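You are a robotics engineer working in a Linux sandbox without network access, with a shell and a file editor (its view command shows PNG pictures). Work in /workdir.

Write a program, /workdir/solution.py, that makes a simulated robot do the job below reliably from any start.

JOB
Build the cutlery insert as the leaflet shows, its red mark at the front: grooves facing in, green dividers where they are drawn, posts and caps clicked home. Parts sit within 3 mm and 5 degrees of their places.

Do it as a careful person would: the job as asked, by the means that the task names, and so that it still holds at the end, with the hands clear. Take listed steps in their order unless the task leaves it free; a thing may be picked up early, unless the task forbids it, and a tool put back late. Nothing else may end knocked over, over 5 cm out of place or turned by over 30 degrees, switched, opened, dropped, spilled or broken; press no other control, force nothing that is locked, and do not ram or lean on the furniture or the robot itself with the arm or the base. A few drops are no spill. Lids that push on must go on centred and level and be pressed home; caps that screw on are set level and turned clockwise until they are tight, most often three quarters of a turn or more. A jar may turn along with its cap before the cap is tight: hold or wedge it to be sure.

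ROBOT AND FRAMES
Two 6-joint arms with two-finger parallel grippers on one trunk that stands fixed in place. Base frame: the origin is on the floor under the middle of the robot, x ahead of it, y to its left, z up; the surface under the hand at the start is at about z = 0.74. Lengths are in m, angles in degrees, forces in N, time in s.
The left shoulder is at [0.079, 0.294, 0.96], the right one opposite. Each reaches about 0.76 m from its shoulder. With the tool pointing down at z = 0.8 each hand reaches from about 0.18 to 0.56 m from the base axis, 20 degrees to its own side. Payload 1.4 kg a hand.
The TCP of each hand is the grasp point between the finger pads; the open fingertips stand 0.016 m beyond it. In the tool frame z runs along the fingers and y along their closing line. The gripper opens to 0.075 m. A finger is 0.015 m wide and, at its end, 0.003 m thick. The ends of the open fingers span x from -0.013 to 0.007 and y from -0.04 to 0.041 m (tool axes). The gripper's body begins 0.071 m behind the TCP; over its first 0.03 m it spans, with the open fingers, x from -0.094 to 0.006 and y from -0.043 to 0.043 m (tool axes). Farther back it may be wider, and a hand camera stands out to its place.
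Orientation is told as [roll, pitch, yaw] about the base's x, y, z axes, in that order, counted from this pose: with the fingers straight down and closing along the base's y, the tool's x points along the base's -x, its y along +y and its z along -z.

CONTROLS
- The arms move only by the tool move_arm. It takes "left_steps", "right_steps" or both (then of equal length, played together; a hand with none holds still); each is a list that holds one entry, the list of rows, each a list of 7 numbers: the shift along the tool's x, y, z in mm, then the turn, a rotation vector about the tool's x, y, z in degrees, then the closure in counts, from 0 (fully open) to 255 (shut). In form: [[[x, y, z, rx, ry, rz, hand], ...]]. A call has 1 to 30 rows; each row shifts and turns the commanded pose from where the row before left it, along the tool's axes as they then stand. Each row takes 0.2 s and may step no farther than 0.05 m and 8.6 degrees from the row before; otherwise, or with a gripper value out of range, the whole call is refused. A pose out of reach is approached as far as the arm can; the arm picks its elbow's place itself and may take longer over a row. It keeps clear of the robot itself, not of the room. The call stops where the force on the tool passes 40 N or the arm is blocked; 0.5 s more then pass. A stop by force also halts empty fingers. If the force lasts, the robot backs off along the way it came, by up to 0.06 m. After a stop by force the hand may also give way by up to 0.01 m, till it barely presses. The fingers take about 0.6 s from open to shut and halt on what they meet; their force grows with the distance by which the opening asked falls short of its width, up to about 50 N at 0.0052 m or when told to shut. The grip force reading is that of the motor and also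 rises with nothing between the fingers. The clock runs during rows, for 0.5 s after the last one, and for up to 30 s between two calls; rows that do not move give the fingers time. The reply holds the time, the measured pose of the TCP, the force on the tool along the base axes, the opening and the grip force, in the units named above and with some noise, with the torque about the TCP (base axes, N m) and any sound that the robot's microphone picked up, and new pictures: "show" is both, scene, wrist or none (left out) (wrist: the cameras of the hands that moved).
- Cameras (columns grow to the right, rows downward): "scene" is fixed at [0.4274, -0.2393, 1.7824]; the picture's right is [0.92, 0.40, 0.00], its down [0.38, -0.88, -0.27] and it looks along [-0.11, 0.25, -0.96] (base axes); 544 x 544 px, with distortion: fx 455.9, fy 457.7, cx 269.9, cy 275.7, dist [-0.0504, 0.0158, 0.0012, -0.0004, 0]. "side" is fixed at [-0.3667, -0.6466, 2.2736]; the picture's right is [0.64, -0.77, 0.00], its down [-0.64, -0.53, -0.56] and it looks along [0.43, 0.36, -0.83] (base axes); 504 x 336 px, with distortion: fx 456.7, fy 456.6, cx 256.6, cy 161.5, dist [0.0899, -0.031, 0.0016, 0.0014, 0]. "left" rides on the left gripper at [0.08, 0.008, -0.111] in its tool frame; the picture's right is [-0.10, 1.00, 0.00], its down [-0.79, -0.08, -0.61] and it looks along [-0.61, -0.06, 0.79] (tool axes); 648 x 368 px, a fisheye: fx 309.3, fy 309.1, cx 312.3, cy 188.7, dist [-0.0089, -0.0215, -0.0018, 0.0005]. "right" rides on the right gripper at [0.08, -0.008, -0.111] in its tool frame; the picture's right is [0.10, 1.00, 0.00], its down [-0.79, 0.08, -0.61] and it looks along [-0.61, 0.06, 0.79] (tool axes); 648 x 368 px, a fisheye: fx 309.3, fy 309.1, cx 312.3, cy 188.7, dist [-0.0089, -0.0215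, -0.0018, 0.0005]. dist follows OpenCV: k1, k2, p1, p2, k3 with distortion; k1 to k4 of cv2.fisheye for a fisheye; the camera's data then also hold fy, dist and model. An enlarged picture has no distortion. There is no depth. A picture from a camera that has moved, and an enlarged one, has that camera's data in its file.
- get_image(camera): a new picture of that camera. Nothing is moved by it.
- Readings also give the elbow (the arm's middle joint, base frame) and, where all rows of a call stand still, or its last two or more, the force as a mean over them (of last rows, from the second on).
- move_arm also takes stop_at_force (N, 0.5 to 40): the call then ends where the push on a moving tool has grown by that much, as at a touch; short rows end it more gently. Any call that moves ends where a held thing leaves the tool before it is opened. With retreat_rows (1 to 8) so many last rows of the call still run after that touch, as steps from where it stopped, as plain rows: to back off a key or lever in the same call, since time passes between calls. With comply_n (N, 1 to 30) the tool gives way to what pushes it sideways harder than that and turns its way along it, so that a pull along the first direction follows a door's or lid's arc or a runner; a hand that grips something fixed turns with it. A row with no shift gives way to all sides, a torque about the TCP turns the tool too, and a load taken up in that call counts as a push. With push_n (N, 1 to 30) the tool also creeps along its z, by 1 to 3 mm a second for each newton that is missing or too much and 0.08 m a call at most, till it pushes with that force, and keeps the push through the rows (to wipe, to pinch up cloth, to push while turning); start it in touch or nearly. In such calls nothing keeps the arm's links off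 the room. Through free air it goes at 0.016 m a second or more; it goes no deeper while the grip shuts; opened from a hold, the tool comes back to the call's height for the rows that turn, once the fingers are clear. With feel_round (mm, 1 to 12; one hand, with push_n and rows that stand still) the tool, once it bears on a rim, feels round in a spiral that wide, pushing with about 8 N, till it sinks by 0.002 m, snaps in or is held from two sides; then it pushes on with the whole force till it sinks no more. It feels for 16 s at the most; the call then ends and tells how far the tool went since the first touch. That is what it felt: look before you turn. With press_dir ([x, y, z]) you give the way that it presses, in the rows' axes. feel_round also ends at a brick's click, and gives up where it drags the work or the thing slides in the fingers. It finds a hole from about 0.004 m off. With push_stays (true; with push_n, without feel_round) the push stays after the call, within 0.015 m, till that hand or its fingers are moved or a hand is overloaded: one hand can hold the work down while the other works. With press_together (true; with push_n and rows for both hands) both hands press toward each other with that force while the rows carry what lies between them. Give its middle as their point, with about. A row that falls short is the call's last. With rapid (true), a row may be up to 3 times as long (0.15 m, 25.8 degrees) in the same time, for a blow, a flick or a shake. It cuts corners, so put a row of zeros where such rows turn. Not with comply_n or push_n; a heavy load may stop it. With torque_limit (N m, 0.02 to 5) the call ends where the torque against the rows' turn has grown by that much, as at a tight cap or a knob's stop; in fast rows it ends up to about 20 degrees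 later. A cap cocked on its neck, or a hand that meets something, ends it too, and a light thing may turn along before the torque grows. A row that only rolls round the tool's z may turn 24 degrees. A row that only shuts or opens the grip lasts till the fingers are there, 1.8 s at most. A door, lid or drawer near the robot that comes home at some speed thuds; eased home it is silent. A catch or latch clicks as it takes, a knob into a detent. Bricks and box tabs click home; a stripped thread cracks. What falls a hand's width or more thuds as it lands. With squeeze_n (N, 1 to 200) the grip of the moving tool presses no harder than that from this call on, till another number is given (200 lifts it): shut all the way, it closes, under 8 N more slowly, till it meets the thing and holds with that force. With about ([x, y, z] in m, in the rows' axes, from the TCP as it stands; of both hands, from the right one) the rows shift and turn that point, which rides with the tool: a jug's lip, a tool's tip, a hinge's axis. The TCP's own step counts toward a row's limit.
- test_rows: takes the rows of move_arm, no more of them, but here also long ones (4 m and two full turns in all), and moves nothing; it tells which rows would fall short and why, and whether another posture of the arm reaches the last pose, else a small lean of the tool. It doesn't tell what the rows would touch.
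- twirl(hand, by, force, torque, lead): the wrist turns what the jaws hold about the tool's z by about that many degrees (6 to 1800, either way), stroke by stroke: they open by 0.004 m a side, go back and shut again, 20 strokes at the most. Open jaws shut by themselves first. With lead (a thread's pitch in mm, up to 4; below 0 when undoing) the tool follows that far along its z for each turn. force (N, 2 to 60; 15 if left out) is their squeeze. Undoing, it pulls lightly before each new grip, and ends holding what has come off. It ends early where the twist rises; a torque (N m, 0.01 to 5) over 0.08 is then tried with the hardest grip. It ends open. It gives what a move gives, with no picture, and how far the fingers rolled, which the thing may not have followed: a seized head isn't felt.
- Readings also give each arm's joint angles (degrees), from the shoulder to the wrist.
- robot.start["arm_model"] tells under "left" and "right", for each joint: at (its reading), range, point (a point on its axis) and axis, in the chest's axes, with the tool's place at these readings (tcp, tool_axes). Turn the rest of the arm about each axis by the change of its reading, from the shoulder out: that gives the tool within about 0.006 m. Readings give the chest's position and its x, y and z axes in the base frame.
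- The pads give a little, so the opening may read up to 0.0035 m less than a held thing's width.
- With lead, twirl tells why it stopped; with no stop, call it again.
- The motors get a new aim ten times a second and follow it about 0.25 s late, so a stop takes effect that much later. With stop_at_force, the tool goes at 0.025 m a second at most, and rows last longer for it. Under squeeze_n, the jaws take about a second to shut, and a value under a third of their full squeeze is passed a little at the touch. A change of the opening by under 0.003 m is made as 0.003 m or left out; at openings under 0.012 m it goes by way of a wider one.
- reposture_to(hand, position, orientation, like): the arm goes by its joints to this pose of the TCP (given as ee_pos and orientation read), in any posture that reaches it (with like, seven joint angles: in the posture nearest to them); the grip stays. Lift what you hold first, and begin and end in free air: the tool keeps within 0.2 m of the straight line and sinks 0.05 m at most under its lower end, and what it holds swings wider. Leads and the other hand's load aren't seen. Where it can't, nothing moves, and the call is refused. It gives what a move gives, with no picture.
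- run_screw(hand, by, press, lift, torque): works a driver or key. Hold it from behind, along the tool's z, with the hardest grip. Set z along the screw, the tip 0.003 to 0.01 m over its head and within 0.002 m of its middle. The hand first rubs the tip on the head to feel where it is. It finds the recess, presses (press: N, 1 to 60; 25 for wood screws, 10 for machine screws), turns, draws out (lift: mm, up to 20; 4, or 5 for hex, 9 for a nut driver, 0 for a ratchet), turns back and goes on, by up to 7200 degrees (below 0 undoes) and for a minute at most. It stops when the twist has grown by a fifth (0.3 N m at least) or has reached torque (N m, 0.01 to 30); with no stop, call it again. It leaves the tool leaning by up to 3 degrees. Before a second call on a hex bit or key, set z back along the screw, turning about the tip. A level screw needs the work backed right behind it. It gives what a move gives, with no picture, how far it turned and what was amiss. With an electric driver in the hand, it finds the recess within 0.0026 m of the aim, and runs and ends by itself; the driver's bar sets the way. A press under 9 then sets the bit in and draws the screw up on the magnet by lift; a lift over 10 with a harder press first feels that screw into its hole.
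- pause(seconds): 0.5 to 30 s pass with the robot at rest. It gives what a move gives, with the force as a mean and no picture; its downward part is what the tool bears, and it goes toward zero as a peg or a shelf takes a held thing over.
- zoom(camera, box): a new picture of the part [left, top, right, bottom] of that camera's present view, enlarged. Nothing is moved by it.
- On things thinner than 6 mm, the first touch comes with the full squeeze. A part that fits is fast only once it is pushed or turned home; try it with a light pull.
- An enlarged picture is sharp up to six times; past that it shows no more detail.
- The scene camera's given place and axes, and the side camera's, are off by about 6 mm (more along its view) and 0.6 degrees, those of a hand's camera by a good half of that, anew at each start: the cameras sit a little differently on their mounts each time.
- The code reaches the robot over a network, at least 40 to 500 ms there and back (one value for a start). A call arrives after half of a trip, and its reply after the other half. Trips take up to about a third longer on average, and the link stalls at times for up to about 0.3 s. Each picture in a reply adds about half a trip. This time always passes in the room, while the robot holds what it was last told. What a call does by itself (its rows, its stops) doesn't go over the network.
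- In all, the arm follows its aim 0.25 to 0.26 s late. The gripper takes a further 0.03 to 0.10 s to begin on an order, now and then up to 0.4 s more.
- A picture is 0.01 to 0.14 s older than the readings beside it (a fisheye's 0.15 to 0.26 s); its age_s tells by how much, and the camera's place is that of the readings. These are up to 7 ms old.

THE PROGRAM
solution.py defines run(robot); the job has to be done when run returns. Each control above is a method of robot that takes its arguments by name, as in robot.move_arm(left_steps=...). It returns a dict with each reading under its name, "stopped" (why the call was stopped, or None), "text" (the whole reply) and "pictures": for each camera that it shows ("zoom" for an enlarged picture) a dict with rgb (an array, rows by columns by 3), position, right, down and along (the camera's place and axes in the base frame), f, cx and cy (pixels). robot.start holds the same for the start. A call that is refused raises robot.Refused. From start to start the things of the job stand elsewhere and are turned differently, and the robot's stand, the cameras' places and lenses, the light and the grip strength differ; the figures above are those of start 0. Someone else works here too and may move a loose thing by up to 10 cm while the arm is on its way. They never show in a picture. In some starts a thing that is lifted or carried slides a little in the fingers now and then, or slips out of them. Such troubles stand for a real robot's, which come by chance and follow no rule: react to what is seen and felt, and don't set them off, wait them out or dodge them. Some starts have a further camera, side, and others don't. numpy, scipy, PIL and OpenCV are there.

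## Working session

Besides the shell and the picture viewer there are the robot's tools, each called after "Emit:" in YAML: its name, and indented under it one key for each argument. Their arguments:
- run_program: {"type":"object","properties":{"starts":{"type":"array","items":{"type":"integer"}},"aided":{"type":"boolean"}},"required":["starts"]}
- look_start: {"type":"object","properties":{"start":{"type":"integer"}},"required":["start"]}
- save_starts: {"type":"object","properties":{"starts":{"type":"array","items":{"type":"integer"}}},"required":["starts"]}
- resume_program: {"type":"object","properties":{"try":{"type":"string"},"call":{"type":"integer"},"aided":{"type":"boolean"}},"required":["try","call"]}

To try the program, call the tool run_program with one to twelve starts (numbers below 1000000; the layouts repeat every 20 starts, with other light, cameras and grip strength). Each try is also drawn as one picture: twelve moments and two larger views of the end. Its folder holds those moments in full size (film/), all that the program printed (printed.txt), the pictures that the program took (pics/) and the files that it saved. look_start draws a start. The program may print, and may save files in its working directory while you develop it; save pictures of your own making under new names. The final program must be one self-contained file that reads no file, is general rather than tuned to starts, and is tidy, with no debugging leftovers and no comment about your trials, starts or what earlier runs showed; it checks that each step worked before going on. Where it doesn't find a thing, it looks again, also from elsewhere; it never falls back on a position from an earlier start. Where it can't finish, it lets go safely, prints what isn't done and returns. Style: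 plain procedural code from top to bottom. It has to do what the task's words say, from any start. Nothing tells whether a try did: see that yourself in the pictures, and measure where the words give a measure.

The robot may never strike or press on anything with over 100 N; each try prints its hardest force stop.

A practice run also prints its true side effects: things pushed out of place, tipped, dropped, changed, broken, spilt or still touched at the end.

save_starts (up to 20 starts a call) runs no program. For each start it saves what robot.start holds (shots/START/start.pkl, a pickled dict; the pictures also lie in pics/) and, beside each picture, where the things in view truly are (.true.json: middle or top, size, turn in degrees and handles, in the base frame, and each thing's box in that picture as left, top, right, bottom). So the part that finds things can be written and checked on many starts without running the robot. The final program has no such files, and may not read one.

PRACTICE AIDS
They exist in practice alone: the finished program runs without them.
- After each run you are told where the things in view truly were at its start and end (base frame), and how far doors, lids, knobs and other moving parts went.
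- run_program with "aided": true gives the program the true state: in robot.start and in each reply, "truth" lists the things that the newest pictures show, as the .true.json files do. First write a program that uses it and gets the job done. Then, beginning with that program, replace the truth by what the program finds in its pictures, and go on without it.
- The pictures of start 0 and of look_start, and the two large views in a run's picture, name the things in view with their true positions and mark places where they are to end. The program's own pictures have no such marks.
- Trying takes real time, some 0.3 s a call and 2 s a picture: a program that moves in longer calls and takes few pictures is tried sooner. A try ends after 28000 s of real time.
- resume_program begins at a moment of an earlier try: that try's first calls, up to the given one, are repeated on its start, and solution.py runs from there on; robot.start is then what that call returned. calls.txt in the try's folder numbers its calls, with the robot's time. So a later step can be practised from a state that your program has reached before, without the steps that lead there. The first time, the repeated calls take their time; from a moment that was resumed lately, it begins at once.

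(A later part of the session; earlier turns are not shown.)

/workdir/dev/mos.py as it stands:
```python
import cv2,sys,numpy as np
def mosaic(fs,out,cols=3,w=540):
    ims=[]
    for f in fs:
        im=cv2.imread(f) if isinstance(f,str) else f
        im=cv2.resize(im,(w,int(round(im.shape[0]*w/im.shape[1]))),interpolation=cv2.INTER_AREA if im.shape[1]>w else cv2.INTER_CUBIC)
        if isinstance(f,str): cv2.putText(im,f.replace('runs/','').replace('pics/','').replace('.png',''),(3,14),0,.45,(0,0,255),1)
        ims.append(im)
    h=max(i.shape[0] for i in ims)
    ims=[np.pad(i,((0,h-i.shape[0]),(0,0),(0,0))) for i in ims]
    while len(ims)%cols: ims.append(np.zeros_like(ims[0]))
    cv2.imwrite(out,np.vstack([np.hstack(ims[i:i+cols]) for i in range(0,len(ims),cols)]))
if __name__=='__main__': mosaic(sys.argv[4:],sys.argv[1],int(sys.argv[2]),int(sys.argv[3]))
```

```bash
cd /workdir; cat src/80_handle.py src/85_caps.py src/90_run.py
```

```text
# ---------------------------------------------------------------- taking and placing a part

AIMS = 0.9 * MM * np.array([(0, 0), (0, 0), (1, 0), (-1, 0), (0, 1), (0, -1), (1, 1), (-1, -1), (1, -1), (-1, 1),
                            (2, 0), (-2, 0), (0, 2), (0, -2)])


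def both_views(arm, part):
    """The part as the idle hand and this hand see it."""
    return [look(other(arm), part_room(part, raised(part.pose, -0.02), 0.06)), look(arm)]


def check_hold(arm):
    """Measures with both hands' cameras how the part lies in the fingers."""
    part, doubts = arm.part, (spread(1.2, 0.7, 1.2, 1, 1.5, 1), spread(5, 1.5, 5, 3, 8, 3), spread(12, 1, 12, 2, 20, 2))
    if arm.opening < 2 * MM:
        raise Trouble(f'the {part.kind} has slipped out of the fingers')
    if not fit_part(part, both_views(arm, part), [(part.pose, true_tool(arm), doubt) for doubt in doubts]):
        raise Trouble(f'the {part.kind} is not to be seen in the fingers')
    arm.held = inv(true_tool(arm)) @ part.pose


def check_place(arm, part):
    """Measures where a part stands: with this hand's camera, and with the others if it is hidden from that."""
    views, doubts = [], (spread(1, 1, 0.3, 0.7, 0.7, 1.5), spread(5, 5, 0.3, 0.7, 0.7, 1.5))
    for camera in (arm.hand, other(arm).hand, 'scene'):
        views.append(view_from(camera, part_room(part, part.pose, 0.06)) if views else look(arm))
        if sum(len(visible_edges(view, [part], np.eye(4))[0]) for view in views) >= 20:
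            if fit_part(part, views, [(part.pose, part.pose, doubt) for doubt in doubts], 0.4):
                return
            raise Trouble(f'the {part.kind} is not where it was')


def take(part, carry):
    arm = carry.arm
    watch(other(arm))
    set_fingers(arm, opening_for(carry.width))
    travel(arm, joints_for(arm, raised(part.pose @ carry.grip, part.shape.top - carry.grip[2, 3] + 0.03)))
    check_place(arm, part)
    glide(arm, part.pose @ carry.grip)
    look(arm)
    steer(arm, part.pose @ carry.grip, np.eye(4), np.diag(1 / spread(1, 1, 1.2, 1.5, 1.5, 1.5)))
    set_fingers(arm, 0)
    note('gripped', round(arm.opening / MM, 1), mmdeg(untwist(inv(part.pose @ carry.grip) @ true_tool(arm))))
    if abs(arm.opening / MM - carry.width + 1.5) > 3.5:
        raise Trouble(f'the fingers missed the {part.kind}')
    error = untwist(inv(true_tool(arm)) @ part.pose @ carry.grip)
    arm.part, arm.width, arm.held = part, carry.width, twist(error * (1, 0, 1, 0, 1, 0)) @ inv(carry.grip)
    glide(arm, raised(true_tool(arm), 0.028), 0.006)
    check_hold(arm)


def height_over(part, frame):
    """How far the higher end of the part stands above a frame."""
    half = part.shape.half[0]
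    return apply(part.pose, [(-half, 0, 0), (half, 0, 0)])[:, 2].max() - frame[2, 3]


def land(arm, mouth, depth):
    """Lines the held part up over the mouth and lowers it by the shoulder alone."""
    half = arm.part.shape.half[0]
    down = point_slopes(arm, arm.held[:3, 3])[:3, 1]
    shear = np.eye(6)
    shear[:2, 2] = -down[:2] / down[2]
    axes = np.kron(np.eye(2), turn('z', -np.arctan2(mouth[1, 0], mouth[0, 0]) / DEG))
    weights = np.diag(1 / spread(0.55, 0.55, 1.8, 1.2, min(1.2, 0.07 / half), min(1.2, 0.035 / half))) @ axes @ shear
    if arm.part.kind == 'cap':
        weights[5] = 0
    hover = pose(down / down[2] * (4 * MM + half / 100 + 5 * MM * norm(mouth[:2, 2]))) @ mouth
    for _ in range(4):
        if steer(arm, hover, arm.held, weights):
            break
        look(arm)
    note('hover', axes @ shear @ mmdeg(offset(mouth, arm.part.pose)), arm.q.round())
    for extra in (0, 0.003, 0.005):
        follow(arm, [arm.q + np.eye(6)[1] * (mouth[2, 3] - depth - extra - arm.part.pose[2, 3]) / down[2]], False)
        note('landed', round(-height_over(arm.part, mouth) / MM, 1), mmdeg(offset(mouth, arm.part.pose)), world.reply[arm.hand + '_contact_force'])
        if height_over(arm.part, mouth) < -0.6 * depth:
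            break


def enter(carry):
    """Brings the held part's lower end into its slots or hole, aiming a little aside if it lands on the rim."""
    arm, depth = carry.arm, min(carry.place.entry * 0.8, 7 * MM)
    for aim in AIMS:
        glide(arm, raised(carry.mouth, 0.007) @ inv(arm.held))
        check_hold(arm)
        land(arm, pose((*aim, 0)) @ carry.mouth, depth)
        check_hold(arm)
        note('seen in', round(-height_over(arm.part, carry.mouth) / MM, 1), mmdeg(offset(carry.mouth, arm.part.pose)))
        if height_over(arm.part, carry.mouth) < -0.36 * depth:
            return
        glide(arm, raised(true_tool(arm), 0.016), 0.006, False)
        check_hold(arm)
    raise Trouble(f'the {arm.part.kind} does not go in')


def lead_for_push(arm, point, slant=0):
    """By how much each joint has to be led for a point of the tool to push down with a newton, and a little ahead."""
    force = np.r_[slant * true_tool(arm)[:2, 2], -1]
    return force @ point_slopes(arm, point)[:3] / DEG / STIFFNESS


def press(arm, point, forces):
    """Gives short pushes with a point of the tool, each harder than the last. Tells whether something snapped home."""
    start, lead, snaps = arm.q, lead_for_push(arm, point, 0.3), world.snaps
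    for force in forces:
        rows = rows_needed(untwist(inv(links(arm.hand, start)[6]) @ links(arm.hand, start + lead * force)[6]) * 1.05)
        ramp = [start + lead * f for f in np.linspace(0, force, max(rows, 4) + 1)]
        with suppress(Trouble):  # a far push may count as a blocked arm, which ends it as well
            send(arm, ramp[1:] + ramp[::-1])
        note('pressed', force, rows, world.snaps > snaps, world.reply[arm.hand + '_contact_force'], (arm.q - start).round(1))
        if world.snaps > snaps:
            break
    return world.snaps > snaps


def right_up(carry):
    """Stands a leaning part up in the mouths of its slots between loosening fingers, so that it slides in."""
    arm, tool = carry.arm, true_tool(carry.arm)
    close_up(arm.part); part = arm.part
    arm.part = None
    near = -np.sign(tool[0, 1])
    tip = apply(tool, np.array([-1, near * carry.width / 2, 16]) * MM)
    push = carry.end[0, 3] - carry.width / 2 * MM + 1.5 * MM - tip[0]

    def step(share, tilt):
        opening = max(carry.width, 10) + 13 * share
        return opening, pose(tip + (push * share, 0, 0), turn('y', -tilt * share) @ tool[:3, :3]) @ pose(
            np.array([1, -near * opening / 2, -16]) * MM)

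    tilt = min(range(0, 21, 2), key=lambda tilt: strain(arm, step(1, tilt)[1]) + tilt / 2)
    for share in (0.25, 0.5, 0.75, 1):
        opening, goal = step(share, tilt)
        set_fingers(arm, opening)
        glide(arm, goal, 0.003, False)
        note('right_up', tilt, round(push / MM), mmdeg(offset(goal, true_tool(arm))), arm.q.round())
        close_up(part)
    steer(arm, goal, np.eye(4), np.diag(1 / spread(1, 3, 3, 3, 3, 3)))


def put(part, carry):
    arm, place = carry.arm, carry.place
    travel(arm, joints_for(arm, raised(carry.mouth, 0.02) @ inv(arm.held)))
    check_hold(arm)
    if not place.entry:
        glide(arm, raised(carry.end, 0.004) @ inv(arm.held))
        look(arm)
        steer(arm, raised(carry.end, 0.004), arm.held, np.diag(1 / spread(2, 2, 2, 0.7, 0.7, 4)))
        glide(arm, raised(carry.end, -0.001) @ inv(arm.held), 0.005, False)
    else:
        snaps = world.snaps
        enter(carry)
        if carry.lean:
            right_up(carry)
        elif part.kind not in CLICKING:
            glide(arm, raised(carry.release, -0.002) @ inv(arm.held), 0.005, False)
        elif place.final:
            part.clicked = world.snaps > snaps or press(arm, arm.held[:3, 3], (20, 26, 32))
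    note('seated', mmdeg(offset(carry.end, part.pose)), world.reply[arm.hand + '_contact_force'])
    arm.part, part.home = None, place_for(carry.end, place.entry / MM, final=place.final)
    set_fingers(arm, opening_for(carry.width))
    tool = true_tool(arm)
    glide(arm, raised(tool, max(part.pose[2, 3] + part.shape.top + 0.03 - tool[2, 3], 0.005)))
    check_put(arm, part)


def check_put(arm, part):
    """Measures where a part has come to rest."""
    last, end = part.pose, part.home.frame
    part.pose, loose, wide = end, spread(2, 2, 3, 2, 2, 2), spread(3, 3, 12, 6, 5, 3)
    close = spread(0.5, 0.5, 2, 0.5, 0.6, 0.3) if part.home.entry else spread(1.5, 1.5, 0.5, 0.3, 0.3, 1.5)
    if not fit_part(part, both_views(arm, part), [(end, end, close), (last, last, loose), (end, end, wide), (last, last, wide)], 0.35):
        raise Trouble(f'the {part.kind} is not where it was put')
    note('put', part.kind, mmdeg(offset(part.pose, end)))


def move(part, carry):
    checkpoint()
    note('carry', part.kind, carry.arm.hand, round(carry.cost, 1), 'lean', carry.lean, 'w', carry.width, 'grip', carry.grip[:3, 3] / MM, Rotation.from_matrix(carry.grip[:3, :3] @ DOWN).as_euler('ZYX', True), 'to', carry.end[:2, 3] / MM)
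    world.busy = part
    if not carry.arm.part:
        take(part, carry)
    put(part, carry)


# ---------------------------------------------------------------- working with the shut fingertips

def touch(part, way=(0, 0, 0)):
    """Brings the shut fingertips of the handiest arm down on the part's top, or behind its far rim to draw it some way.

    Gives that arm and the point of its tool that touches.
    """
    options, top, world.busy = [], apply(part.pose, (0, 0, part.shape.top)), part
    for arm, yaw, tilt, roll, beyond in product(world.arms.values(), (0, -15, 15), range(2, 58, 5), (0, -90, 90),
                                                (22, 19, 17) if any(way) else (0,)):
        ahead = top - shoulder(arm)
        heading = np.arctan2(ahead[1], ahead[0]) / DEG + yaw
        tip = np.array([-1 if roll else 6, np.sign(roll) * 3, 16]) * MM
        tool = tool_frame(top + turn('z', heading)[:, 0] * beyond * MM, heading, tilt)
        tool = tool @ pose(rotation=turn('z', -roll)) @ pose(-tip)
        tools = pose([(0, 0, 0.02), (0, 0, -beyond * MM / 6), np.add(way, (0, 0, -beyond * MM / 6))]) @ tool
        cost = strain(arm, tools).max() + (tilt / 30) ** 2 + abs(yaw) / 30 + abs(roll) / 90 - beyond / 2
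        if turn('z', heading)[:, 0] @ way <= -0.5 * norm(way):
            options.append((cost, arm, tip, tools))
    for cost, arm, tip, tools in sorted(options, key=lambda option: option[0]):
        if cost < np.inf and clearance(raised(tools, 0.003), hand_dots(0), part).min() > 1.5 * MM:
            break
    else:
        raise Trouble(f'no fingertip reaches the {part.kind}')
    note('touch', part.kind, arm.hand, round(cost, 1), joints_for(arm, tools[1]).round(), (apply(tools[1], tip) - top) / MM)
    watch(other(arm))
    set_fingers(arm, 0)
    travel(arm, joints_for(arm, tools[0]))
    check_place(arm, part)
    shift = pose(apply(part.pose, (0, 0, part.shape.top)) - top)
    hover = raised(shift @ tools[0], -0.016)
    glide(arm, hover)
    look(arm)
    steer(arm, hover, np.eye(4), np.diag(1 / spread(1, 1, 2, 3, 3, 3)))
    glide(arm, raised(shift @ tools[1], -0.002), 0.004, False)
    return arm, tip


def drag(cap, goal):
    """Draws a cap over the board with the fingertips on its far rim."""
    checkpoint()
    way = (goal[:3, 3] - cap.pose[:3, 3]) * (1, 1, 0)
    arm, tip = touch(cap, way)
    start = true_tool(arm)
    close_up(cap)
    push = 1.5 * lead_for_push(arm, tip)
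    shares = np.linspace(0, 1, int(norm(way) / 0.005) + 2)
    follow(arm, [joints_for(arm, pose(way * share) @ start) + push for share in shares], False)
    moved = apply(true_tool(arm), tip) - apply(start, tip)
    note('dragged', way / MM, moved / MM, world.reply[arm.hand + '_contact_force'])
    close_up(cap)
    glide(arm, raised(true_tool(arm), 0.025), 0.006, False)
    guesses = [pose(moved * (share, share, 0)) @ cap.pose for share in (1, 0.7, 0.4, 0)]
    if not fit_part(cap, both_views(arm, cap), [(guess, guess, spread(5, 5, 0.1, 0.1, 0.1, 0.1)) for guess in guesses]):
        raise Trouble('the cap is not where it was drawn')
    cap.home = place_for(cap.pose)
    note('cap at', cap.pose[:3, 3] / MM)


# ---------------------------------------------------------------- the caps and the leaflet

def flat_picture(view, frame, x, y):
    """What the view shows on a grid in a frame's xy plane."""
    pixels = to_pixels(view.picture, apply(inv(view.frame) @ frame, np.stack([x, y, 0 * x], -1))).astype(np.float32)
    return cv2.remap(view.tone, pixels[..., 0], pixels[..., 1], cv2.INTER_LINEAR)


ANY_TURN = range(0, 360, 15)
PARKING = [place_for(spot(*at), 0, ANY_TURN) for at in [(-190, y, -12) for y in (-180, -110, -40, 40, 110, 180)]
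           + [(140, y, 0) for y in (-275, -205, 205, 270)]]


def shoulder_distance(frame):
    return min(norm((frame[:3, 3] - shoulder(arm))[:2]) for arm in world.arms.values())


def gather_caps():
    """Parks one more cap that is in the way, or that no hand could take once the walls stand. Tells if there was none."""
    caps = [part for part in world.parts if part.kind == 'cap' and not part.home.final]
    caps = [cap for cap in caps if shoulder_distance(cap.home.frame) > 0.575 or (abs(cap.home.frame[:2, 3]) < (0.14, 0.17)).all()]
    if not caps:
        return True
    cap = min(caps, key=lambda cap: (cap is not world.busy, shoulder_distance(cap.pose)))
    spots = [place for place in PARKING if shoulder_distance(place.frame) < 0.56 and is_free(place, cap)]
    carries = [carry for place in spots for carry in [best_carry(cap, cap.pose, place)] if carry]
    if carries:
        move(cap, min(carries, key=lambda carry: carry.cost + norm(carry.end[:3, 3] - cap.pose[:3, 3]) + 2 * (carry.end[0, 3] > 0)))
        return False
    options = []
    for goal in [spot(146, y) for y in range(-160, 161, 20)]:
        costs = [carry.cost for place in spots[::2] for carry in [best_carry(cap, goal, place)] if carry]
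        options += [(min(costs) + norm(goal[:3, 3] - cap.pose[:3, 3]) / 0.012, goal)] if costs else []
    if not options or any(arm.part for arm in world.arms.values()):
        raise Trouble('there is no way to park a cap')
    drag(cap, min(options, key=lambda option: option[0])[1])
    return False


def read_leaflet(view):
    """The places of the green dividers in the leaflet's drawing from above, or None if the view doesn't show them."""
    scale, step = 0.281, 0.5
    x, y = np.mgrid[-20:110:step, -210:-55:step] * MM
    picture = flat_picture(view, LEAFLET, x, y)
    u, v = np.mgrid[-130:130:step / scale, -160:160:step / scale]
    walls = (abs(u) < 113) & (abs(v) < 143) & ((abs(u) > 103) | (abs(v) > 133))
    posts = np.hypot(abs(u) - 108, abs(v) - 138) < 14
    pales = (abs(u) < 103) & (abs(v) < 80) & (abs((v + 34.5) % 69 - 34.5) < 5)
    drawing = cv2.GaussianBlur(-np.maximum(walls | posts, 0.5 * pales).astype(np.float32), (0, 0), 1)
    _, likeness, _, (column, row) = cv2.minMaxLoc(cv2.matchTemplate(picture[..., 0], drawing, cv2.TM_CCOEFF_NORMED))
    light, _, green = np.moveaxis(picture[row:row + u.shape[0], column:column + u.shape[1]], 2, 0)
    ink, slots = green - light, list(product((52, 0, -52), (103.5, 34.5, -34.5, -103.5)))
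    marks = np.array([np.median(ink[(abs(u - a) < 3) & (abs(v - b) < 20)]) - np.median(ink[(abs(abs(u - a) - 22) < 6) & (abs(v - b) < 20)])
                      for a, b in slots])
    order = np.argsort(-marks)
    note('leaflet', round(likeness, 2), marks)
    if likeness > 0.5 and marks[order[4]] > 0.15 and marks[order[5]] < 0.4 * marks[order[4]]:
        return [slots[i] for i in sorted(order[:5])]
    return None


def green_places():
    """Reads from the leaflet where the green dividers go, counted from the plate's red mark."""
    x, y = np.meshgrid((-0.118, -0.116, 0.116, 0.118), (-0.006, 0, 0.006))
    _, warm, green = flat_picture(view_from('scene', box_corners(np.eye(4), x[0], y[:, 0], (0.01,))), pose((0, 0, 0.01)), x, y).T
    facing = -np.sign(((warm - green) * x.T).sum())
    for camera in ('scene', *SIDE):
        free_view(camera)
        slots = read_leaflet(view_from(camera, box_corners(LEAFLET, (-0.02, 0.11), (-0.21, -0.055), (0,))))
        if slots:
            return sorted(((x * facing, y * facing) for x, y in slots), reverse=True)
    raise Trouble('the leaflet cannot be read')


# ---------------------------------------------------------------- the job

def seat(part):
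    """Presses a part home with the fingertips if it stands proud or has not clicked."""
    end, clicking = part.home.frame, part.kind in CLICKING
    for forces in ((24, 31, 37), (32, 38, 44), (38, 44, 48), None):
        proud = height_over(part, end)
        if proud < 1.8 * MM and (part.clicked or not clicking) or proud < 0.8 * MM and not forces:
            break
        if not forces:
            raise Trouble(f'the {part.kind} does not go home')
        arm, tip = touch(part)
        if not clicking:
            glide(arm, raised(true_tool(arm), min(-(part.pose - end)[2, 3], 0)), 0.004, False)
        part.clicked = press(arm, tip, forces if clicking else (7,)) or part.clicked
        glide(arm, raised(true_tool(arm), 0.025 + proud), 0.006, False)
        check_put(arm, part)
    part.pose, part.slack, part.done = end, spread(0.3, 0.3, 0.2, 0.3, 0.1, 0.15), True


def fit_in(kind, place, stations=()):
    """One step toward having a part of this kind at home in that place. Tells whether it is."""
    if any(part.done and norm(part.pose[:3, 3] - place.frame[:3, 3]) < 0.01 for part in world.parts): return True
    parts = [part for part in world.parts if part.kind == kind and not part.done]
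    for part in parts:
        if part.home.final and not any(arm.part for arm in world.arms.values()):
            seat(part)
            return True
    for arm in world.arms.values():
        if arm.part:
            parts, stations = [arm.part], [*stations, arm.part.home]
    if kind != 'cap' or gather_caps():
        move(*best_route(parts, place, stations))
    return False


def back_off():
    """Lifts the hands clear. Fingers that hold nothing for sure are opened first."""
    for arm in world.arms.values():
        if arm.opening < 2 * MM:
            arm.part = None
        with suppress(Trouble):
            if not arm.part and arm.closure == 255 and arm.opening > 2 * MM:
                set_fingers(arm, opening_for(arm.opening / MM))
            lowest = (arm.part.pose if arm.part else raised(true_tool(arm), -0.016))[2, 3]
            if lowest < 0.075:
                glide(arm, raised(true_tool(arm), 0.08 - lowest), 0.008, False)


def recover():
    """After a setback: lifts the hands clear and finds the part that was being handled."""
    back_off()
    holders = [arm for arm in world.arms.values() if arm.part]
    if holders:
        check_hold(holders[0])
    elif world.busy and not world.busy.done:
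        find_again(world.busy)


def persist(step, *arguments):
    """Repeats a step until it tells that all is done, recovering from what goes wrong on the way."""
    world.setbacks, world.busy, troubled = 0, None, False
    for _ in range(30):
        try:
            if troubled:
                recover()
            troubled = False
            if step(*arguments):
                return
        except Trouble as trouble:
            note('! trouble', trouble)
            world.setbacks, troubled = world.setbacks + 1, True
            if world.setbacks > 6:
                raise
    raise Trouble('the work does not get on')


def build(greens):
    corners, quarters, either = ((108, -138), (108, 138), (-108, -138), (-108, 138)), (0, 90, 180, 270), (0, 180)
    holes = [place_for(spot(x, y, 10), 9, quarters) for x, y in corners[2:]]
    on_plate = [place_for(spot(x, y, 10, yaw)) for x, y, yaw in product((-65, -45, -25, 0), (-35, 0, 35), range(-135, 136, 15))]
    grooves = [place_for(spot(0, -69, 10), 50, either)]
    near_grooves = [place_for(spot(-52, y, 10, 90), 50, either) for y in (-103.5, -34.5, 34.5)]
    leans = range(0, 25, 4)
    for x, y in corners:
        persist(fit_in, 'post', place_for(spot(x, y, 10), 9, quarters, True), holes * (x > 0))
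    world.parts[0].slack = spread(1, 1, 0.2, 0, 0, 0.1)  # from here on the posts are the finer marks
    persist(fit_in, 'long wall', place_for(spot(108, 0, 10, 90), 50, (0,), True, leans), on_plate)
    persist(fit_in, 'long wall', place_for(spot(-108, 0, 10, -90), 50, (0,), True), on_plate)
    persist(fit_in, 'short wall', place_for(spot(0, -138, 10, 0), 50, (0,), True), on_plate)
    persist(fit_in, 'short wall', place_for(spot(0, 138, 10, 180), 50, (0,), True), on_plate)
    for y in (69, 0, -69):
        persist(fit_in, 'pale divider', place_for(spot(0, y, 10), 50, either, True), grooves * (y > -69))
    for x, y in greens:
        persist(fit_in, 'green divider', place_for(spot(x, y, 10, 90), 50, either, True, leans), near_grooves)
    for x, y in corners:
        persist(fit_in, 'cap', place_for(spot(x, y, 60.7), 6.5, ANY_TURN, True))


def survey():
    """Finds the caps and the walls' grooved sides, and gets to know the hands. Gives the green dividers' places."""
    for wall in [part for part in world.parts if 'wall' in part.kind]:
        face_grooves(wall, view_from('scene', part_room(wall, wall.pose, 0.01)))
    for y in (-0.1, -0.1, 0.1, 0.1):
        world.parts.append(new_part('cap', hunt('cap', (0.15, y, 0))))
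    greens = green_places()
    for arm in world.arms.values():
        watch(arm)
        measure_fingertips(arm)
        watch(arm)
    return greens
```

```bash
cd /workdir; cat dev/debug.py dev/x4.py dev/build.sh dev/show.py dev/st.py dev/off.py dev/plan.py
```

```text
# ---- development only
import pickle, time
np.set_printoptions(precision=2, suppress=True, linewidth=170)
LOG = []
class Spy:
    def __init__(self, robot):
        self.r = robot; self.start = robot.start; self.Refused = robot.Refused; self.n = 0; self.z = 0
    def __getattr__(self, name):
        def f(**k):
            r = getattr(self.r, name)(**k); self.n += 1
            if name == 'zoom': self.z += 1; r['pictures']['zoom']['n'] = self.z
            else:
                LOG.append(dict(k='call', n=self.n, name=name, args={a: b for a, b in k.items() if not a.endswith('steps')}, text=r['text'], stopped=r['stopped'], truth=r.get('truth')))
            return r
        return f
def note(*a):
    LOG.append(dict(k='note', n=world.robot.n, text=' '.join(str(x) for x in a)))
def keep(k, **e): LOG.append(dict(k=k, n=world.robot.n, **e))
def mmdeg(six): return np.r_[six[:3] / MM, six[3:] / DEG]
_align = align
def align(views, parts, pivot, doubt):
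    t = time.process_time(); shift, cov, score = _align(views, parts, pivot, doubt)
    keep('fit', what=parts[0].kind if len(parts) == 1 else 'kit', score=score, six=mmdeg(untwist(inv(pivot) @ shift @ pivot)), sd=mmdeg(np.sqrt(np.diag(cov))), prior=mmdeg(np.sqrt(np.diag(doubt))), t=time.process_time() - t,
         views=[(v.picture.get('n'), to_pixels(v.picture, apply(inv(v.frame) @ shift, visible_edges(v, parts, shift)[0])).astype(np.float16), v.frame) for v in views], pose=shift @ parts[0].pose)
    return shift, cov, score
def dump():
    pickle.dump(LOG, open('log.pkl', 'wb')); pickle.dump(CHECK, open('check.pkl', 'wb'))
def kit_truth(robot):
    t = [t for t in robot.start['truth'] if t['name'] == 'pale long divider']; g = [t for t in robot.start['truth'] if t['name'] == 'green cross divider']
    return np.array([t[0]['centre'][0], g[0]['centre'][1] + .212, .752])
def close_up(part):
    arm = [a for a in world.arms.values() if a.part is part] or [min(world.arms.values(), key=lambda a: norm(true_tool(a)[:3, 3] - part.pose[:3, 3]))]
    o = other(arm[0]); enlarge(o.hand, true_camera(o), part_room(part, raised(part.pose, -.015), .015)); note('close-up', world.robot.z)
CHECK = {}
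def checkpoint():
    d = {k: v for k, v in vars(world).items() if k not in ('robot', 'reply')}
    d['cameras'] = {k: dict(p, rgb=np.zeros(p['rgb'].shape[:2] + (0,))) for k, p in world.cameras.items()}
    CHECK[world.robot.n] = pickle.dumps(d); note('checkpoint', world.robot.n, 'calls+zooms')
def restore(robot, blob):
    import base64
    vars(world).update(pickle.loads(base64.b64decode(blob))); world.robot = Spy(robot); world.reply = robot.start
def run(robot):
    try:
        if BLOB: restore(robot, BLOB)
        else:
            start_up(Spy(robot))
            world.greens = survey()
            note(world.greens)
        persist(gather_caps)
        build(world.greens)
    except Trouble as t:
        note('TROUBLE', t); print(t)
        enlarge('scene', world.scene, box_corners(np.eye(4), (-0.3, 0.24), (-0.42, 0.42), (0,)))
        [world.robot.get_image(camera=c) for c in SIDE]
    finally:
        dump()
#!/bin/bash
# build.sh EXPERIMENT [RUN_START CALL] : dev build, optionally with the world of a checkpoint
cd /workdir; cat src/*.py dev/debug.py dev/$1.py > solution.py
python3 - $2 $3 >> solution.py <<'P'
import sys,pickle,base64
if len(sys.argv)>1:
    r,s=sys.argv[1].split('_');print('BLOB =',repr(base64.b64encode(pickle.load(open('runs/%03d_start%s/check.pkl'%(int(r),s),'rb'))[int(sys.argv[2])]).decode()))
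else: print('BLOB = None')
P
python3 -c "import solution" && echo built
"""python3 dev/show.py RUN [from [to]] [-k kinds] : print the log;  python3 dev/show.py RUN -p i j k .. : overlays of log entries (fit) ; -z n.. raw zooms"""
import sys,pickle,glob,cv2,numpy as np;sys.path.insert(0,'dev')
from mos import mosaic
np.set_printoptions(precision=2,suppress=True,linewidth=190)
d='runs/%03d_start%s'%(int(sys.argv[1].split('_')[0]),sys.argv[1].split('_')[1]);L=pickle.load(open(d+'/log.pkl','rb'));a=sys.argv[2:]
Z=sorted(glob.glob(d+'/pics/*zoom.png'),key=lambda f:int(f.split('/')[-1].split('_')[0]))
def pic(n): return cv2.imread(Z[n-1])
def bright(im): return (255*(im/255.)**.7).astype(np.uint8)
def label(im,t): cv2.putText(im,t,(4,22),0,im.shape[1]/1100+.2,(0,255,255),2);return im
if a[:1]==['-p'] or a[:1]==['-z']:
    ims=[];o=[x for x in a[1:] if x[0]=='w'];W=int(o[0][1:]) if o else 600
    for i in [int(x) for x in a[1:] if x[0]!='w']:
        if a[0]=='-z': ims.append(label(bright(pic(i)),str(i)));continue
        e=L[i]
        for n,u,_ in e['views']:
            im=bright(cv2.resize(pic(n),None,fx=2,fy=2,interpolation=cv2.INTER_CUBIC))
            for p,q in (u.astype(float)+.5)*2-.5: cv2.line(im,tuple(int(v*16) for v in p*.75+q*.25),tuple(int(v*16) for v in p*.25+q*.75),(0,0,255),1 if W>800 else 2,cv2.LINE_AA,4)
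            ims.append(label(im,f"{i} n{n} {e['what']} {e['score']:.2f}"))
    mosaic(ims,'v/a.png',min(len(ims),1800//W),W)
else:
    kinds=a[a.index('-k')+1].split(',') if '-k' in a else('note','fit','call');r=[int(x) for x in a if x.isdigit()]+[None,None]
    for i,e in enumerate(L):
        if e['k'] not in kinds or e['n']<(r[0] or 0) or e['n']>(r[1] or 1e9): continue
        if e['k']=='note': print('n%d'%e['n'],e['text'])
        elif e['k']=='fit': print('n%d'%e['n'],f"[{i}] {e['what']} {e['score']:.2f}",e['six'],'sd',e['sd'],[(v[0],len(v[1])) for v in e['views']])
        elif e['k']=='call':
            x=[l for l in e['text'].split('\n') if not l.startswith(('stops so','left_','right_','time','chest','left joints','right joints'))]
            if x or e['stopped']: print('n%d'%e['n'],e['name'],e['stopped'],x)
        else: print('n%d'%e['n'],{k:v for k,v in e.items() if k not in 'kn'})
"""summary of runs: python3 dev/st.py 18 [-v]"""
import sys,pickle,glob,re,numpy as np
np.set_printoptions(precision=1,suppress=True,linewidth=190)
for d in sorted(glob.glob('runs/%03d_start*'%int(sys.argv[1]))):
    try: L=pickle.load(open(d+'/log.pkl','rb'))
    except Exception: print(d,'no log');continue
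    out=[];what='';tries=0;press=[];steers=[];held=False;calls=[e for e in L if e['k']=='call']
    for i,e in enumerate(L):
        if e['k']=='note':
            t=e['text']
            if t.startswith('carry'): what=' '.join(t.split(' grip')[0].split()[1:]).replace('lean 0 ','')+' to'+t.split(' to')[1].replace(' ','');tries=0
            if t.startswith('gripped'): held=True
            if t.startswith('seated'):
                held=False
                if tries>1: out.append(f"n{e['n']} {what}: {tries} landings")
            if t.startswith('! trouble'): held=False
            if t.startswith('seen in'): tries+=1
            if t.startswith('pressed') and 'True' in t: press.append(what[0]+t.split()[1])
            if t.startswith(('TROUBLE','touch','travel','!')) and (e['n']>18 or 'found' not in t) and 'arm was stopped: stopped' not in t and not (t.startswith('touch cap') and ' -' in t[:18]): out.append(f"n{e['n']} {' '.join(t.split())[:90]}")
        if e['k']=='fit' and held and e['what']!='kit' and e['score']>.25 and (abs(e['six'][:3]).max()>3.5 or abs(e['six'][3:]).max()>4): out.append(f"n{e['n']} [{i}] {what}: shift {e['six']} {e['score']:.2f}")
        if e['k']=='fit' and e['score']<.33 and e['what']=='kit' and L[i-1]['k']=='fit' and L[i-1]['score']<.33: out.append(f"n{e['n']} [{i}] weak {e['what']} {e['score']:.2f}")
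        if e['k']=='call' and (e['stopped'] or 'heard' in e['text'] and 'snap' not in e['text']): out.append(f"n{e['n']} {what}: {str(e['stopped']).split('): ')[-1][:32]} {re.findall('heard.*',e['text'])}"[:150])
    print(d[5:],'calls',calls[-1]['n'],'nudges',sum(e['k']=='steer' for e in L),' '.join(press))
    for o in out[:int(sys.argv[2]) if len(sys.argv)>2 else 12]: print('    ',o)
"""offline views from saved zooms"""
from plan import *
import json
np.set_printoptions(precision=2,suppress=True,linewidth=170)
def note(*a): print(*a)
def mmdeg(six): return np.r_[six[:3] / MM, six[3:] / DEG]
def load(run):
    r,s=run.split('_');d='/workdir/runs/%03d_start%s'%(int(r),s)
    return pickle.load(open(d+'/log.pkl','rb')),sorted(glob.glob(d+'/pics/*zoom.png'),key=lambda f:int(f.split('/')[-1].split('_')[0])),pickle.load(open(d+'/check.pkl','rb'))
def view_of(Z,n,frame):
    p=json.load(open(Z[n-1][:-3]+'json'));p['rgb']=cv2.imread(Z[n-1])[...,::-1];p['n']=n
    light = np.log(p['rgb'].astype(np.float32) + 14)
    red, green, blue = np.moveaxis(light, 2, 0)
    tone = np.dstack([light.mean(2), 1.2 * (red - blue), 1.5 * (green - (red + blue) / 2)])
    return SimpleNamespace(picture=p, frame=frame, tone=cv2.GaussianBlur(tone, (0, 0), 0.7), maps={},size=np.array(tone.shape[1::-1]), robot=robot_solids())
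def at(C,n): vars(world).update(pickle.loads(C[n]))
import plan;plan.note=note;plan.mmdeg=mmdeg
def overlay(views,parts,name='/workdir/v/a.png',k=2,box=None):
    ims=[]
    for v in views:
        im=(255*(cv2.resize(v.picture['rgb'][...,::-1].copy(),None,fx=k,fy=k,interpolation=cv2.INTER_CUBIC)/255.)**.6).astype(np.uint8)
        u=to_pixels(v.picture,apply(inv(v.frame),visible_edges(v,parts,np.eye(4))[0]))
        for p,q in (u+.5)*k-.5: cv2.line(im,tuple(int(a*16) for a in p*.75+q*.25),tuple(int(a*16) for a in p*.25+q*.75),(0,255,0),1,cv2.LINE_AA,4)
        ims.append(im if box is None else im[box[1]*k:box[3]*k,box[0]*k:box[2]*k])
    cv2.imwrite(name,np.hstack(ims))
import sys,glob,pickle,time
exec(''.join(open(f).read() for f in sorted(glob.glob('/workdir/src/*.py'))))
np.set_printoptions(precision=0,suppress=True)
def note(*a): pass
def setup(x0,y0):
    st=pickle.load(open('/workdir/shots/0/start.pkl','rb'))
    world.base=inv(pose((x0,y0,.752)));world.arms={h:new_arm(h,st) for h in SIDE}
    world.parts=[new_part('plate',np.eye(4))]+[new_part(k,p) for k in RACKS for p in RACKS[k]]
def tell(part,c):
    q=[joints_for(c.arm,f@c.grip)[2] for f in (part.pose,c.mouth)]
    e=Rotation.from_matrix(c.grip[:3,:3]@DOWN).as_euler('ZYX',True)
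    return f'{c.arm.hand[0]} c{c.cost:.1f} x{c.grip[0,3]/MM:.0f} t{-e[1]:.0f}'+(f' LEAN{c.lean}' if c.lean else '')+(' END' if c.width>50 else '')+f' q{q[0]:.0f}/{q[1]:.0f}'+('' if c.place.final else f' ->st{c.end[:2,3]/MM}{np.arctan2(c.end[1,0],c.end[0,0])/DEG:.0f}')
def fetch(kind,place,stations=()):
    out=[]
    try:
        ps=[p for p in world.parts if p.kind==kind and not p.done]
        for _ in range(3):
            part,c=best_route(ps,place,stations);out.append(tell(part,c));part.pose=c.end;ps=[part]
            if c.place is place: part.done=True;break
    except Trouble as t: out.append('FAIL')
    print('  ',kind[:5],place.frame[:2,3]/MM,' | '.join(out))
def persist(f,*a): f(*a)
def fit_in(kind,place,stations=()):
    if kind=='cap': world.parts.append(new_part('cap',spot(-190,place.frame[1,3]/2/MM,-12) if x0>.45 else spot(140,place.frame[1,3]/MM*1.6)))
    fetch(kind,place,stations)
if __name__=='__main__':
  for x0,y0 in eval(sys.argv[1]):
    setup(x0,y0);print(x0,y0);t=time.time()
    build(((52, 103.5), (52, -34.5), (0, 34.5), (-52, 103.5), (-52, -103.5)))
    print(round(time.time()-t,1),'s')
```

View /workdir/start0/pics/000_scene.png

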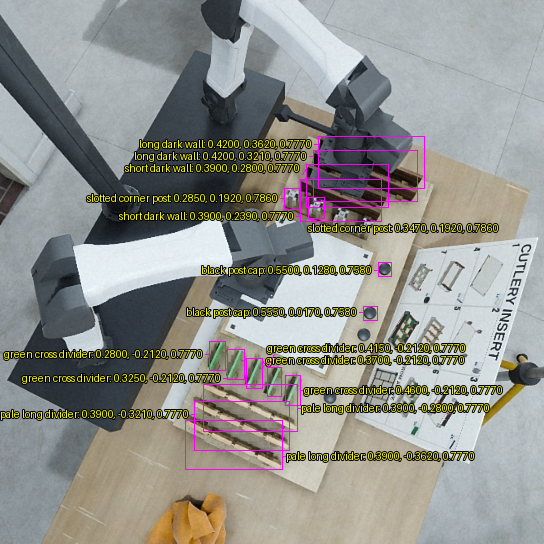

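```bash
cd /workdir; ls runs/020_start25 runs/020_start25/film | head -40; python3 dev/st.py 20 | cut -c1-170
```

```text
runs/020_start25:
calls.txt
check.pkl
film
film.png
log.pkl
pics
printed.txt
solution.py

runs/020_start25/film:
00_0s.png
01_30s.png
02_49s.png
03_79s.png
04_104s.png
05_125s.png
06_164s.png
07_196s.png
08_249s.png
09_314s.png
10_369s.png
11_449s.png
020_start22 calls 847 nudges 211 p26 p32 p32 p32 c20 c20 c26 c32
     n154 [234] post left 0.0 w 26.0 to[108.138.]: shift [ 2.5 -0.1 14.8  0.1  0.1  0.5] 0.68
     n626 [1043] green divider right 1.0 w 6.0 to[0.34.5]: shift [ 3.8 -0.1  4.6  0.1 -1.2  0.2] 0.69
020_start25 calls 298 nudges 41 p26 p26 p26
     n141 post left 3.2 w 26.0 to[108.-138.]: the arm was blocked; the command []
     n146 touch post right 0.8 [23. 52. 64. 40. 91. -2.] [0. 0. 0.]
     n165 touch post right 0.8 [23. 47. 67. 42. 91. -2.] [0. 0. 0.]
     n169 ! trouble the post is not where it was
     n205 ! found post left 0.6 [ 120. -310. 13. 78. -54. -54.]
     n211 post left 5.6 w 26.0 to[108.-138.]: None ['heard: thud']
     n295 ! trouble no hand can bring a post to its place
     n295 ! trouble no hand can bring a post to its place
     n295 ! trouble no hand can bring a post to its place
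     n295 ! trouble no hand can bring a post to its place
     n295 ! trouble no hand can bring a post to its place
     n295 ! trouble no hand can bring a post to its place
020_start26 calls 887 nudges 226 p26 p26 p32 p26 c32 c26 c32 c24
     n876 touch cap left 0.0 [ 30. 28. 102. 51. 90. 1.] [0. 0. 0.]
020_start27 calls 892 nudges 223 p32 p32 p26 p26 c20 c26 c32 c32
     n34 ! trouble the cap is not where it was
     n40 ! found cap scene 0.88 [173. 189. -0. 0. 0. 0.]
     n157 post left 2.6 w 26.0 to[108.-138.]: the arm was blocked; the command ['heard: snap']
     n316 touch long wall left 0.8 [27. 51. 67. 34. 88. 1.] [0. 0. 0.]
     n371 long wall left 0.0 w 10.0 to[-108.0.]: 2 landings
020_start28 calls 1064 nudges 261 p26 p37 p32 p26 c26 c26 c20 c32
     n265 post left 1.4 w 26.0 to[108.138.]: the arm was blocked; the command []
     n270 touch post left 2.0 [12. 53. 68. 17. 92. -2.] [0. 0. 0.]
     n281 post left 1.4 w 26.0 to[108.138.]: the arm was blocked (hand on som ['heard: snap']
     n461 long wall left 13.3 lean 24 w 10.0 to[108.0.]: 3 landings
020_start29 calls 892 nudges 235 p26 p32 p26 p32 c20 c20 c26 c26
     n411 long wall left 0.0 w 10.0 to[-108.0.]: 5 landings
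     n484 [814] short wall left 0.0 w 10.0 to[0.138.]: shift [ 0.8 -0.   6.  -0.  -0.6  0.1] 0.65
020_start30 calls 56 nudges 8 
     n44 ! trouble the fingers missed the cap
     n48 ! found cap scene 0.81 [ 161. -194. -0. 0. -0. -0.]
     n48 ! trouble no fingertip reaches the cap
     n49 ! found cap scene 0.84 [ 161. -194. -0. 0. -0. -0.]
     n49 ! trouble no fingertip reaches the cap
     n50 ! found cap scene 0.85 [ 161. -194. -0. 0. -0. -0.]
     n50 ! trouble no fingertip reaches the cap
     n51 ! found cap scene 0.84 [ 161. -194. -0. 0. -0. -0.]
     n51 ! trouble no fingertip reaches the cap
     n52 ! found cap scene 0.84 [ 161. -194. -0. 0. -0. -0.]
     n52 ! trouble no fingertip reaches the cap
     n53 ! found cap scene 0.85 [ 161. -194. -0. 0. -0. -0.]
020_start31 calls 1381 nudges 527 p32 p32 p26 p32 c32 c20 c26 c20
     n31 travel left lacking 0
     n234 post right 1.4 w 26.0 to[108.-138.]: the arm was blocked; the command ['heard: snap']
     n276 post left 1.7 w 26.0 to[108.138.]: the arm was blocked; the command ['heard: snap']
     n696 pale divider right 1.0 w 10.0 to[0.0.]: 2 landings
     n841 [1422] green divider right 13.3 lean 24 w 6.0 to[52.103.5]: shift [-11.   -1.6   0.5   1.9 -10.6   6.9] 0.42
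     n841 [1423] green divider right 13.3 lean 24 w 6.0 to[52.103.5]: shift [-31.5  -0.8  -6.4   3.1   1.5  -0.5] 0.52
     n898 [1534] green divider right 13.3 lean 24 w 6.0 to[52.103.5]: shift [24.5  1.8  8.7 -3.7 -3.2 -0.2] 0.62
     n901 [1539] green divider right 13.3 lean 24 w 6.0 to[52.103.5]: shift [ 4.3  0.1  1.6 -1.5  0.4 -1.4] 0.63
     n904 [1544] green divider right 13.3 lean 24 w 6.0 to[52.103.5]: shift [-3.4  0.4  4.8  0.9  1.   0.4] 0.43
     n904 [1545] green divider right 13.3 lean 24 w 6.0 to[52.103.5]: shift [-3.8  0.4  4.6  1.4  2.9  0.6] 0.44
     n1013 ! trouble the right arm was stopped: out of reach
     n1082 green divider right 12.4 lean 24 w 6.0 to[52.103.5]: 3 landings
020_start32 calls 957 nudges 277 p32 p20 p26 p26 c20 c32 c26 c26
     n163 post left 3.3 w 26.0 to[108.-138.]: the arm was blocked; the command ['heard: snap']
     n549 pale divider right 1.8 w 10.0 to[0.69.]: 2 landings
     n920 ! trouble the cap is not where it was
     n927 ! found cap scene 0.89 [-195. 169. -12. 0. -0. 0.]
020_start33 calls 460 nudges 118 p20 p26 p32 p32
     n99 post right 0.0 w 26.0 to[108.-138.]: 2 landings
     n146 post left 0.0 w 26.0 to[108.138.]: 2 landings
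     n231 long wall left 4.6 w 10.0 to[108.0.]: the held thing left the tool; th []
     n282 ! found long wall left 0.56 [ 16. -424. -7. 73. -63. -63.]
     n303 ! trouble the fingers missed the long wall
     n308 ! found long wall scene 0.53 [ 30. 368. -0. -0. 0. 0.]
     n328 ! trouble the fingers missed the long wall
     n333 ! found long wall scene 0.52 [ 30. 367. -0. -0. 0. 0.]
     n353 ! trouble the fingers missed the long wall
     n365 ! found long wall scene 0.52 [ 30. 369. -0. -1. 0. 0.]
     n386 ! trouble the fingers missed the long wall
     n391 ! found long wall scene 0.53 [ 30. 371. 0. -2. 1. 0.]
020_start35 calls 1014 nudges 292 p26 p20 p32 p26 c32 c20 c20 c26
     n435 [707] short wall left 0.0 w 10.0 to[0.138.]: shift [ 0.7 -0.   4.9  0.5  0.1  0.2] 0.62
     n763 green divider right 1.2 w 6.0 to[-52.103.5]: 2 landings
     n861 cap right 0.4 w 28.0 to[108.-138.]: 3 landings
     n912 cap left 0.0 w 28.0 to[108.138.]: 2 landings
     n923 ! trouble the left arm was stopped: out of reach
     n927 ! found cap scene 0.93 [-191. 41. -12. 0. 0. -75.]
     n968 ! trouble the left arm was stopped: out of reach
     n972 ! found cap scene 0.91 [-192. 180. -12. 0. 0. -75.]
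020_start39 calls 1136 nudges 404 p32 p32 p26 p26 c20 c20 c20 c20
     n150 [220] post left 6.0 w 26.0 to[108.-138.]: shift [ 4.  -0.1  2.5 -0.8 -0.3 -0.2] 0.65
     n172 post left 6.0 w 26.0 to[108.-138.]: the arm was blocked; the command ['heard: snap']
     n403 short wall left 0.0 w 10.0 to[-45.0.]: the held thing left the tool; th []
     n408 ! found short wall scene 0.69 [ -2. 280. -0. 0. -0. 0.]
     n563 pale divider right 3.5 w 10.0 to[0.69.]: 2 landings
     n888 ! trouble the right arm was stopped: out of reach
     n959 ! trouble the cap is not where it was
     n966 ! found cap scene 0.88 [-221. 0. -12. -0. 0. -0.]
     n1069 cap left 0.4 w 28.0 to[108.138.]: 3 landings
```

```bash
cd /workdir; python3 dev/show.py 20_30 0 48 -k note,fit | grep -v likely | cut -c1-200 | tail -50
```

```text
n3 [2] kit 0.49 [78.68 38.37  4.96 -0.25 -0.16 -0.59] sd [0.38 0.34 1.26 0.18 0.19 0.06] [(1, 807)]
n3 [3] kit 0.52 [ 0.01 -0.06  0.19 -0.06 -0.04 -0.02] sd [0.35 0.34 1.11 0.18 0.2  0.06] [(1, 807)]
n4 [4] long wall 0.48 [ 0.29 -1.   -0.16  0.16  0.04  0.01] sd [0.14 0.2  0.28 0.14 0.09 0.06] [(2, 215)]
n4 grooves [0.52 0.09]
n5 [6] long wall 0.66 [ 0.3  -0.99 -0.14  0.23  0.04  0.02] sd [0.14 0.21 0.28 0.14 0.09 0.06] [(3, 215)]
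n5 grooves [0.65 0.07]
n6 [8] short wall 0.64 [ 0.25 -0.93 -0.15  0.09  0.03 -0.01] sd [0.12 0.19 0.28 0.14 0.09 0.06] [(4, 200)]
n6 grooves [0.62 0.08]
n7 [10] short wall 0.60 [ 0.28 -1.01 -0.16  0.13  0.04  0.01] sd [0.12 0.18 0.28 0.12 0.09 0.06] [(5, 212)]
n7 grooves [0.59 0.03]
n9 [13] cap 0.88 [ 0.04 -0.81 -0.02  0.   -0.01  0.  ] sd [0.16 0.1  0.3  0.1  0.1  0.1 ] [(7, 32)]
n9 ! found cap scene 0.88 [ 151. -187.   -0.    0.   -0.    0.]
n11 [16] cap 0.90 [ 1.09 -1.13 -0.02  0.    0.   -0.  ] sd [0.17 0.16 0.3  0.1  0.1  0.1 ] [(9, 31)]
n11 ! found cap scene 0.9 [170. 104.  -0.   0.   0.  -0.]
n13 [19] cap 0.86 [ 1.09  1.1  -0.02  0.   -0.    0.  ] sd [0.17 0.14 0.3  0.1  0.1  0.1 ] [(11, 32)]
n13 ! found cap scene 0.86 [170.  34.  -0.   0.  -0.   0.]
n15 [22] cap 0.88 [ 1.11 -1.94 -0.02  0.   -0.   -0.  ] sd [0.16 0.13 0.3  0.1  0.1  0.1 ] [(13, 32)]
n15 ! found cap scene 0.88 [164. -44.  -0.   0.  -0.  -0.]
n17 leaflet 0.8 [ 1.02  0.    1.02 -0.   -0.    1.04 -0.   -0.    1.07 -0.   -0.01  1.08]
n19 [26] kit 0.62 [  2.35   1.61 -10.98  -0.58   0.33   3.95] sd [0.52 0.5  0.3  0.05 0.05 0.06] [(16, 1110)]
n21 tips left [ 1.4  -1.34  2.7 ] 17
n23 [30] kit 0.65 [-1.07 -1.58  0.37  0.02  0.1   0.05] sd [0.53 0.48 0.3  0.04 0.05 0.07] [(18, 1118)]
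n25 [32] kit 0.61 [ 3.46 -1.7   7.32 -1.16 -1.16  2.83] sd [0.55 0.52 0.31 0.05 0.05 0.06] [(19, 1048)]
n27 tips right [ 2.02 -5.09 -8.45] 20
n29 [36] kit 0.58 [-4.02  3.04 -8.09 -0.   -0.09 -0.09] sd [0.52 0.51 0.29 0.05 0.05 0.06] [(21, 991)]
n29 [(np.float64(52.0), np.float64(103.5)), (np.float64(52.0), np.float64(-34.5)), (np.float64(0.0), np.float64(34.5)), (np.float64(-52.0), np.float64(103.5)), (np.float64(-52.0), np.float64(-103.5))]
n29 checkpoint 29 calls+zooms
n29 carry cap right 7.2 lean 0 w 28.0 grip [-9.04  2.42 18.76] [-15. -45.   0.] to [-190. -180.]
n30 [40] kit 0.65 [-0.11 -0.19  0.17 -0.02  0.01  0.04] sd [0.45 0.41 0.26 0.04 0.04 0.06] [(22, 1118)]
n33 [43] kit 0.59 [  9.98  -4.55 -12.37  -1.23  -0.04   2.01] sd [0.55 0.68 0.61 0.3  0.22 0.18] [(23, 170)]
n34 [44] kit 0.77 [-0.12 -0.28  0.14 -0.02  0.01  0.02] sd [0.55 0.51 0.41 0.04 0.04 0.07] [(24, 241)]
n34 [45] cap 0.77 [ 0.49  0.04 -0.05 -0.38 -0.57  0.02] sd [0.2  0.13 0.11 0.42 0.42 1.5 ] [(23, 19), (24, 31)]
n36 [47] kit 0.64 [-0.37  3.3  -0.69  0.58 -0.13  0.2 ] sd [0.21 0.42 0.5  0.22 0.1  0.14] [(25, 184)]
n44 gripped 0.0 [ 0.94 -1.66 -0.73  0.4  -0.15  0.11]
n44 ! trouble the fingers missed the cap
n48 [69] cap 0.81 [10.06 -7.4   0.    0.   -0.   -0.  ] sd [0.16 0.1  0.3  0.1  0.1  0.1 ] [(26, 32)]
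n48 ! found cap scene 0.81 [ 161. -194.   -0.    0.   -0.   -0.]
n48 checkpoint 48 calls+zooms
n48 ! trouble no fingertip reaches the cap
```

```bash
cd /workdir; python3 dev/show.py 20_30 -z 17 20 23 25 w450; cp v/a.png v/b.png; python3 dev/show.py 20_30 -p 43 47 w900; for s in 22 25 26 27 28 29 30 31 32 33 35 39; do python3 dev/show.py 20_$s 0 40 -k note | grep tips | tr '\n' ' '; echo; done
```

```text
n21 tips left [ 2.1  -2.27  2.35] 17 n27 tips right [ 0.68 -3.47 -3.4 ] 20 
n21 tips left [-0.21 -0.07 -2.39] 17 n27 tips right [-6.36 -3.53  3.19] 20 
n21 tips left [ 0.52 -1.15  3.6 ] 17 n27 tips right [ 1.78 -0.58  1.1 ] 20 
n21 tips left [-4.15 -1.67  5.85] 17 n27 tips right [1.04 0.13 1.11] 20 
n21 tips left [-4.01 -0.49  0.1 ] 17 n27 tips right [-3.66 -1.    4.25] 20 
n21 tips left [-0.41  1.08  3.34] 17 n27 tips right [1.12 1.57 0.07] 20 
n21 tips left [ 1.4  -1.34  2.7 ] 17 n27 tips right [ 2.02 -5.09 -8.45] 20 
n21 tips left [ 0.33 -3.66  6.86] 17 n27 tips right [ 0.79 -1.09  0.54] 20 
n21 tips left [-0.23 -0.71  1.01] 17 n27 tips right [-1.42  4.58 -0.83] 20 
n21 tips left [-0.22  0.46  5.68] 17 n27 tips right [-2.49  2.04  3.82] 20 
n21 tips left [-3.93  3.63  0.19] 17 n27 tips right [-1.6  -3.47  8.04] 20 
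n22 tips left [-3.02 -1.8   4.59] 18 n28 tips right [4.46 0.22 1.34] 21 
```

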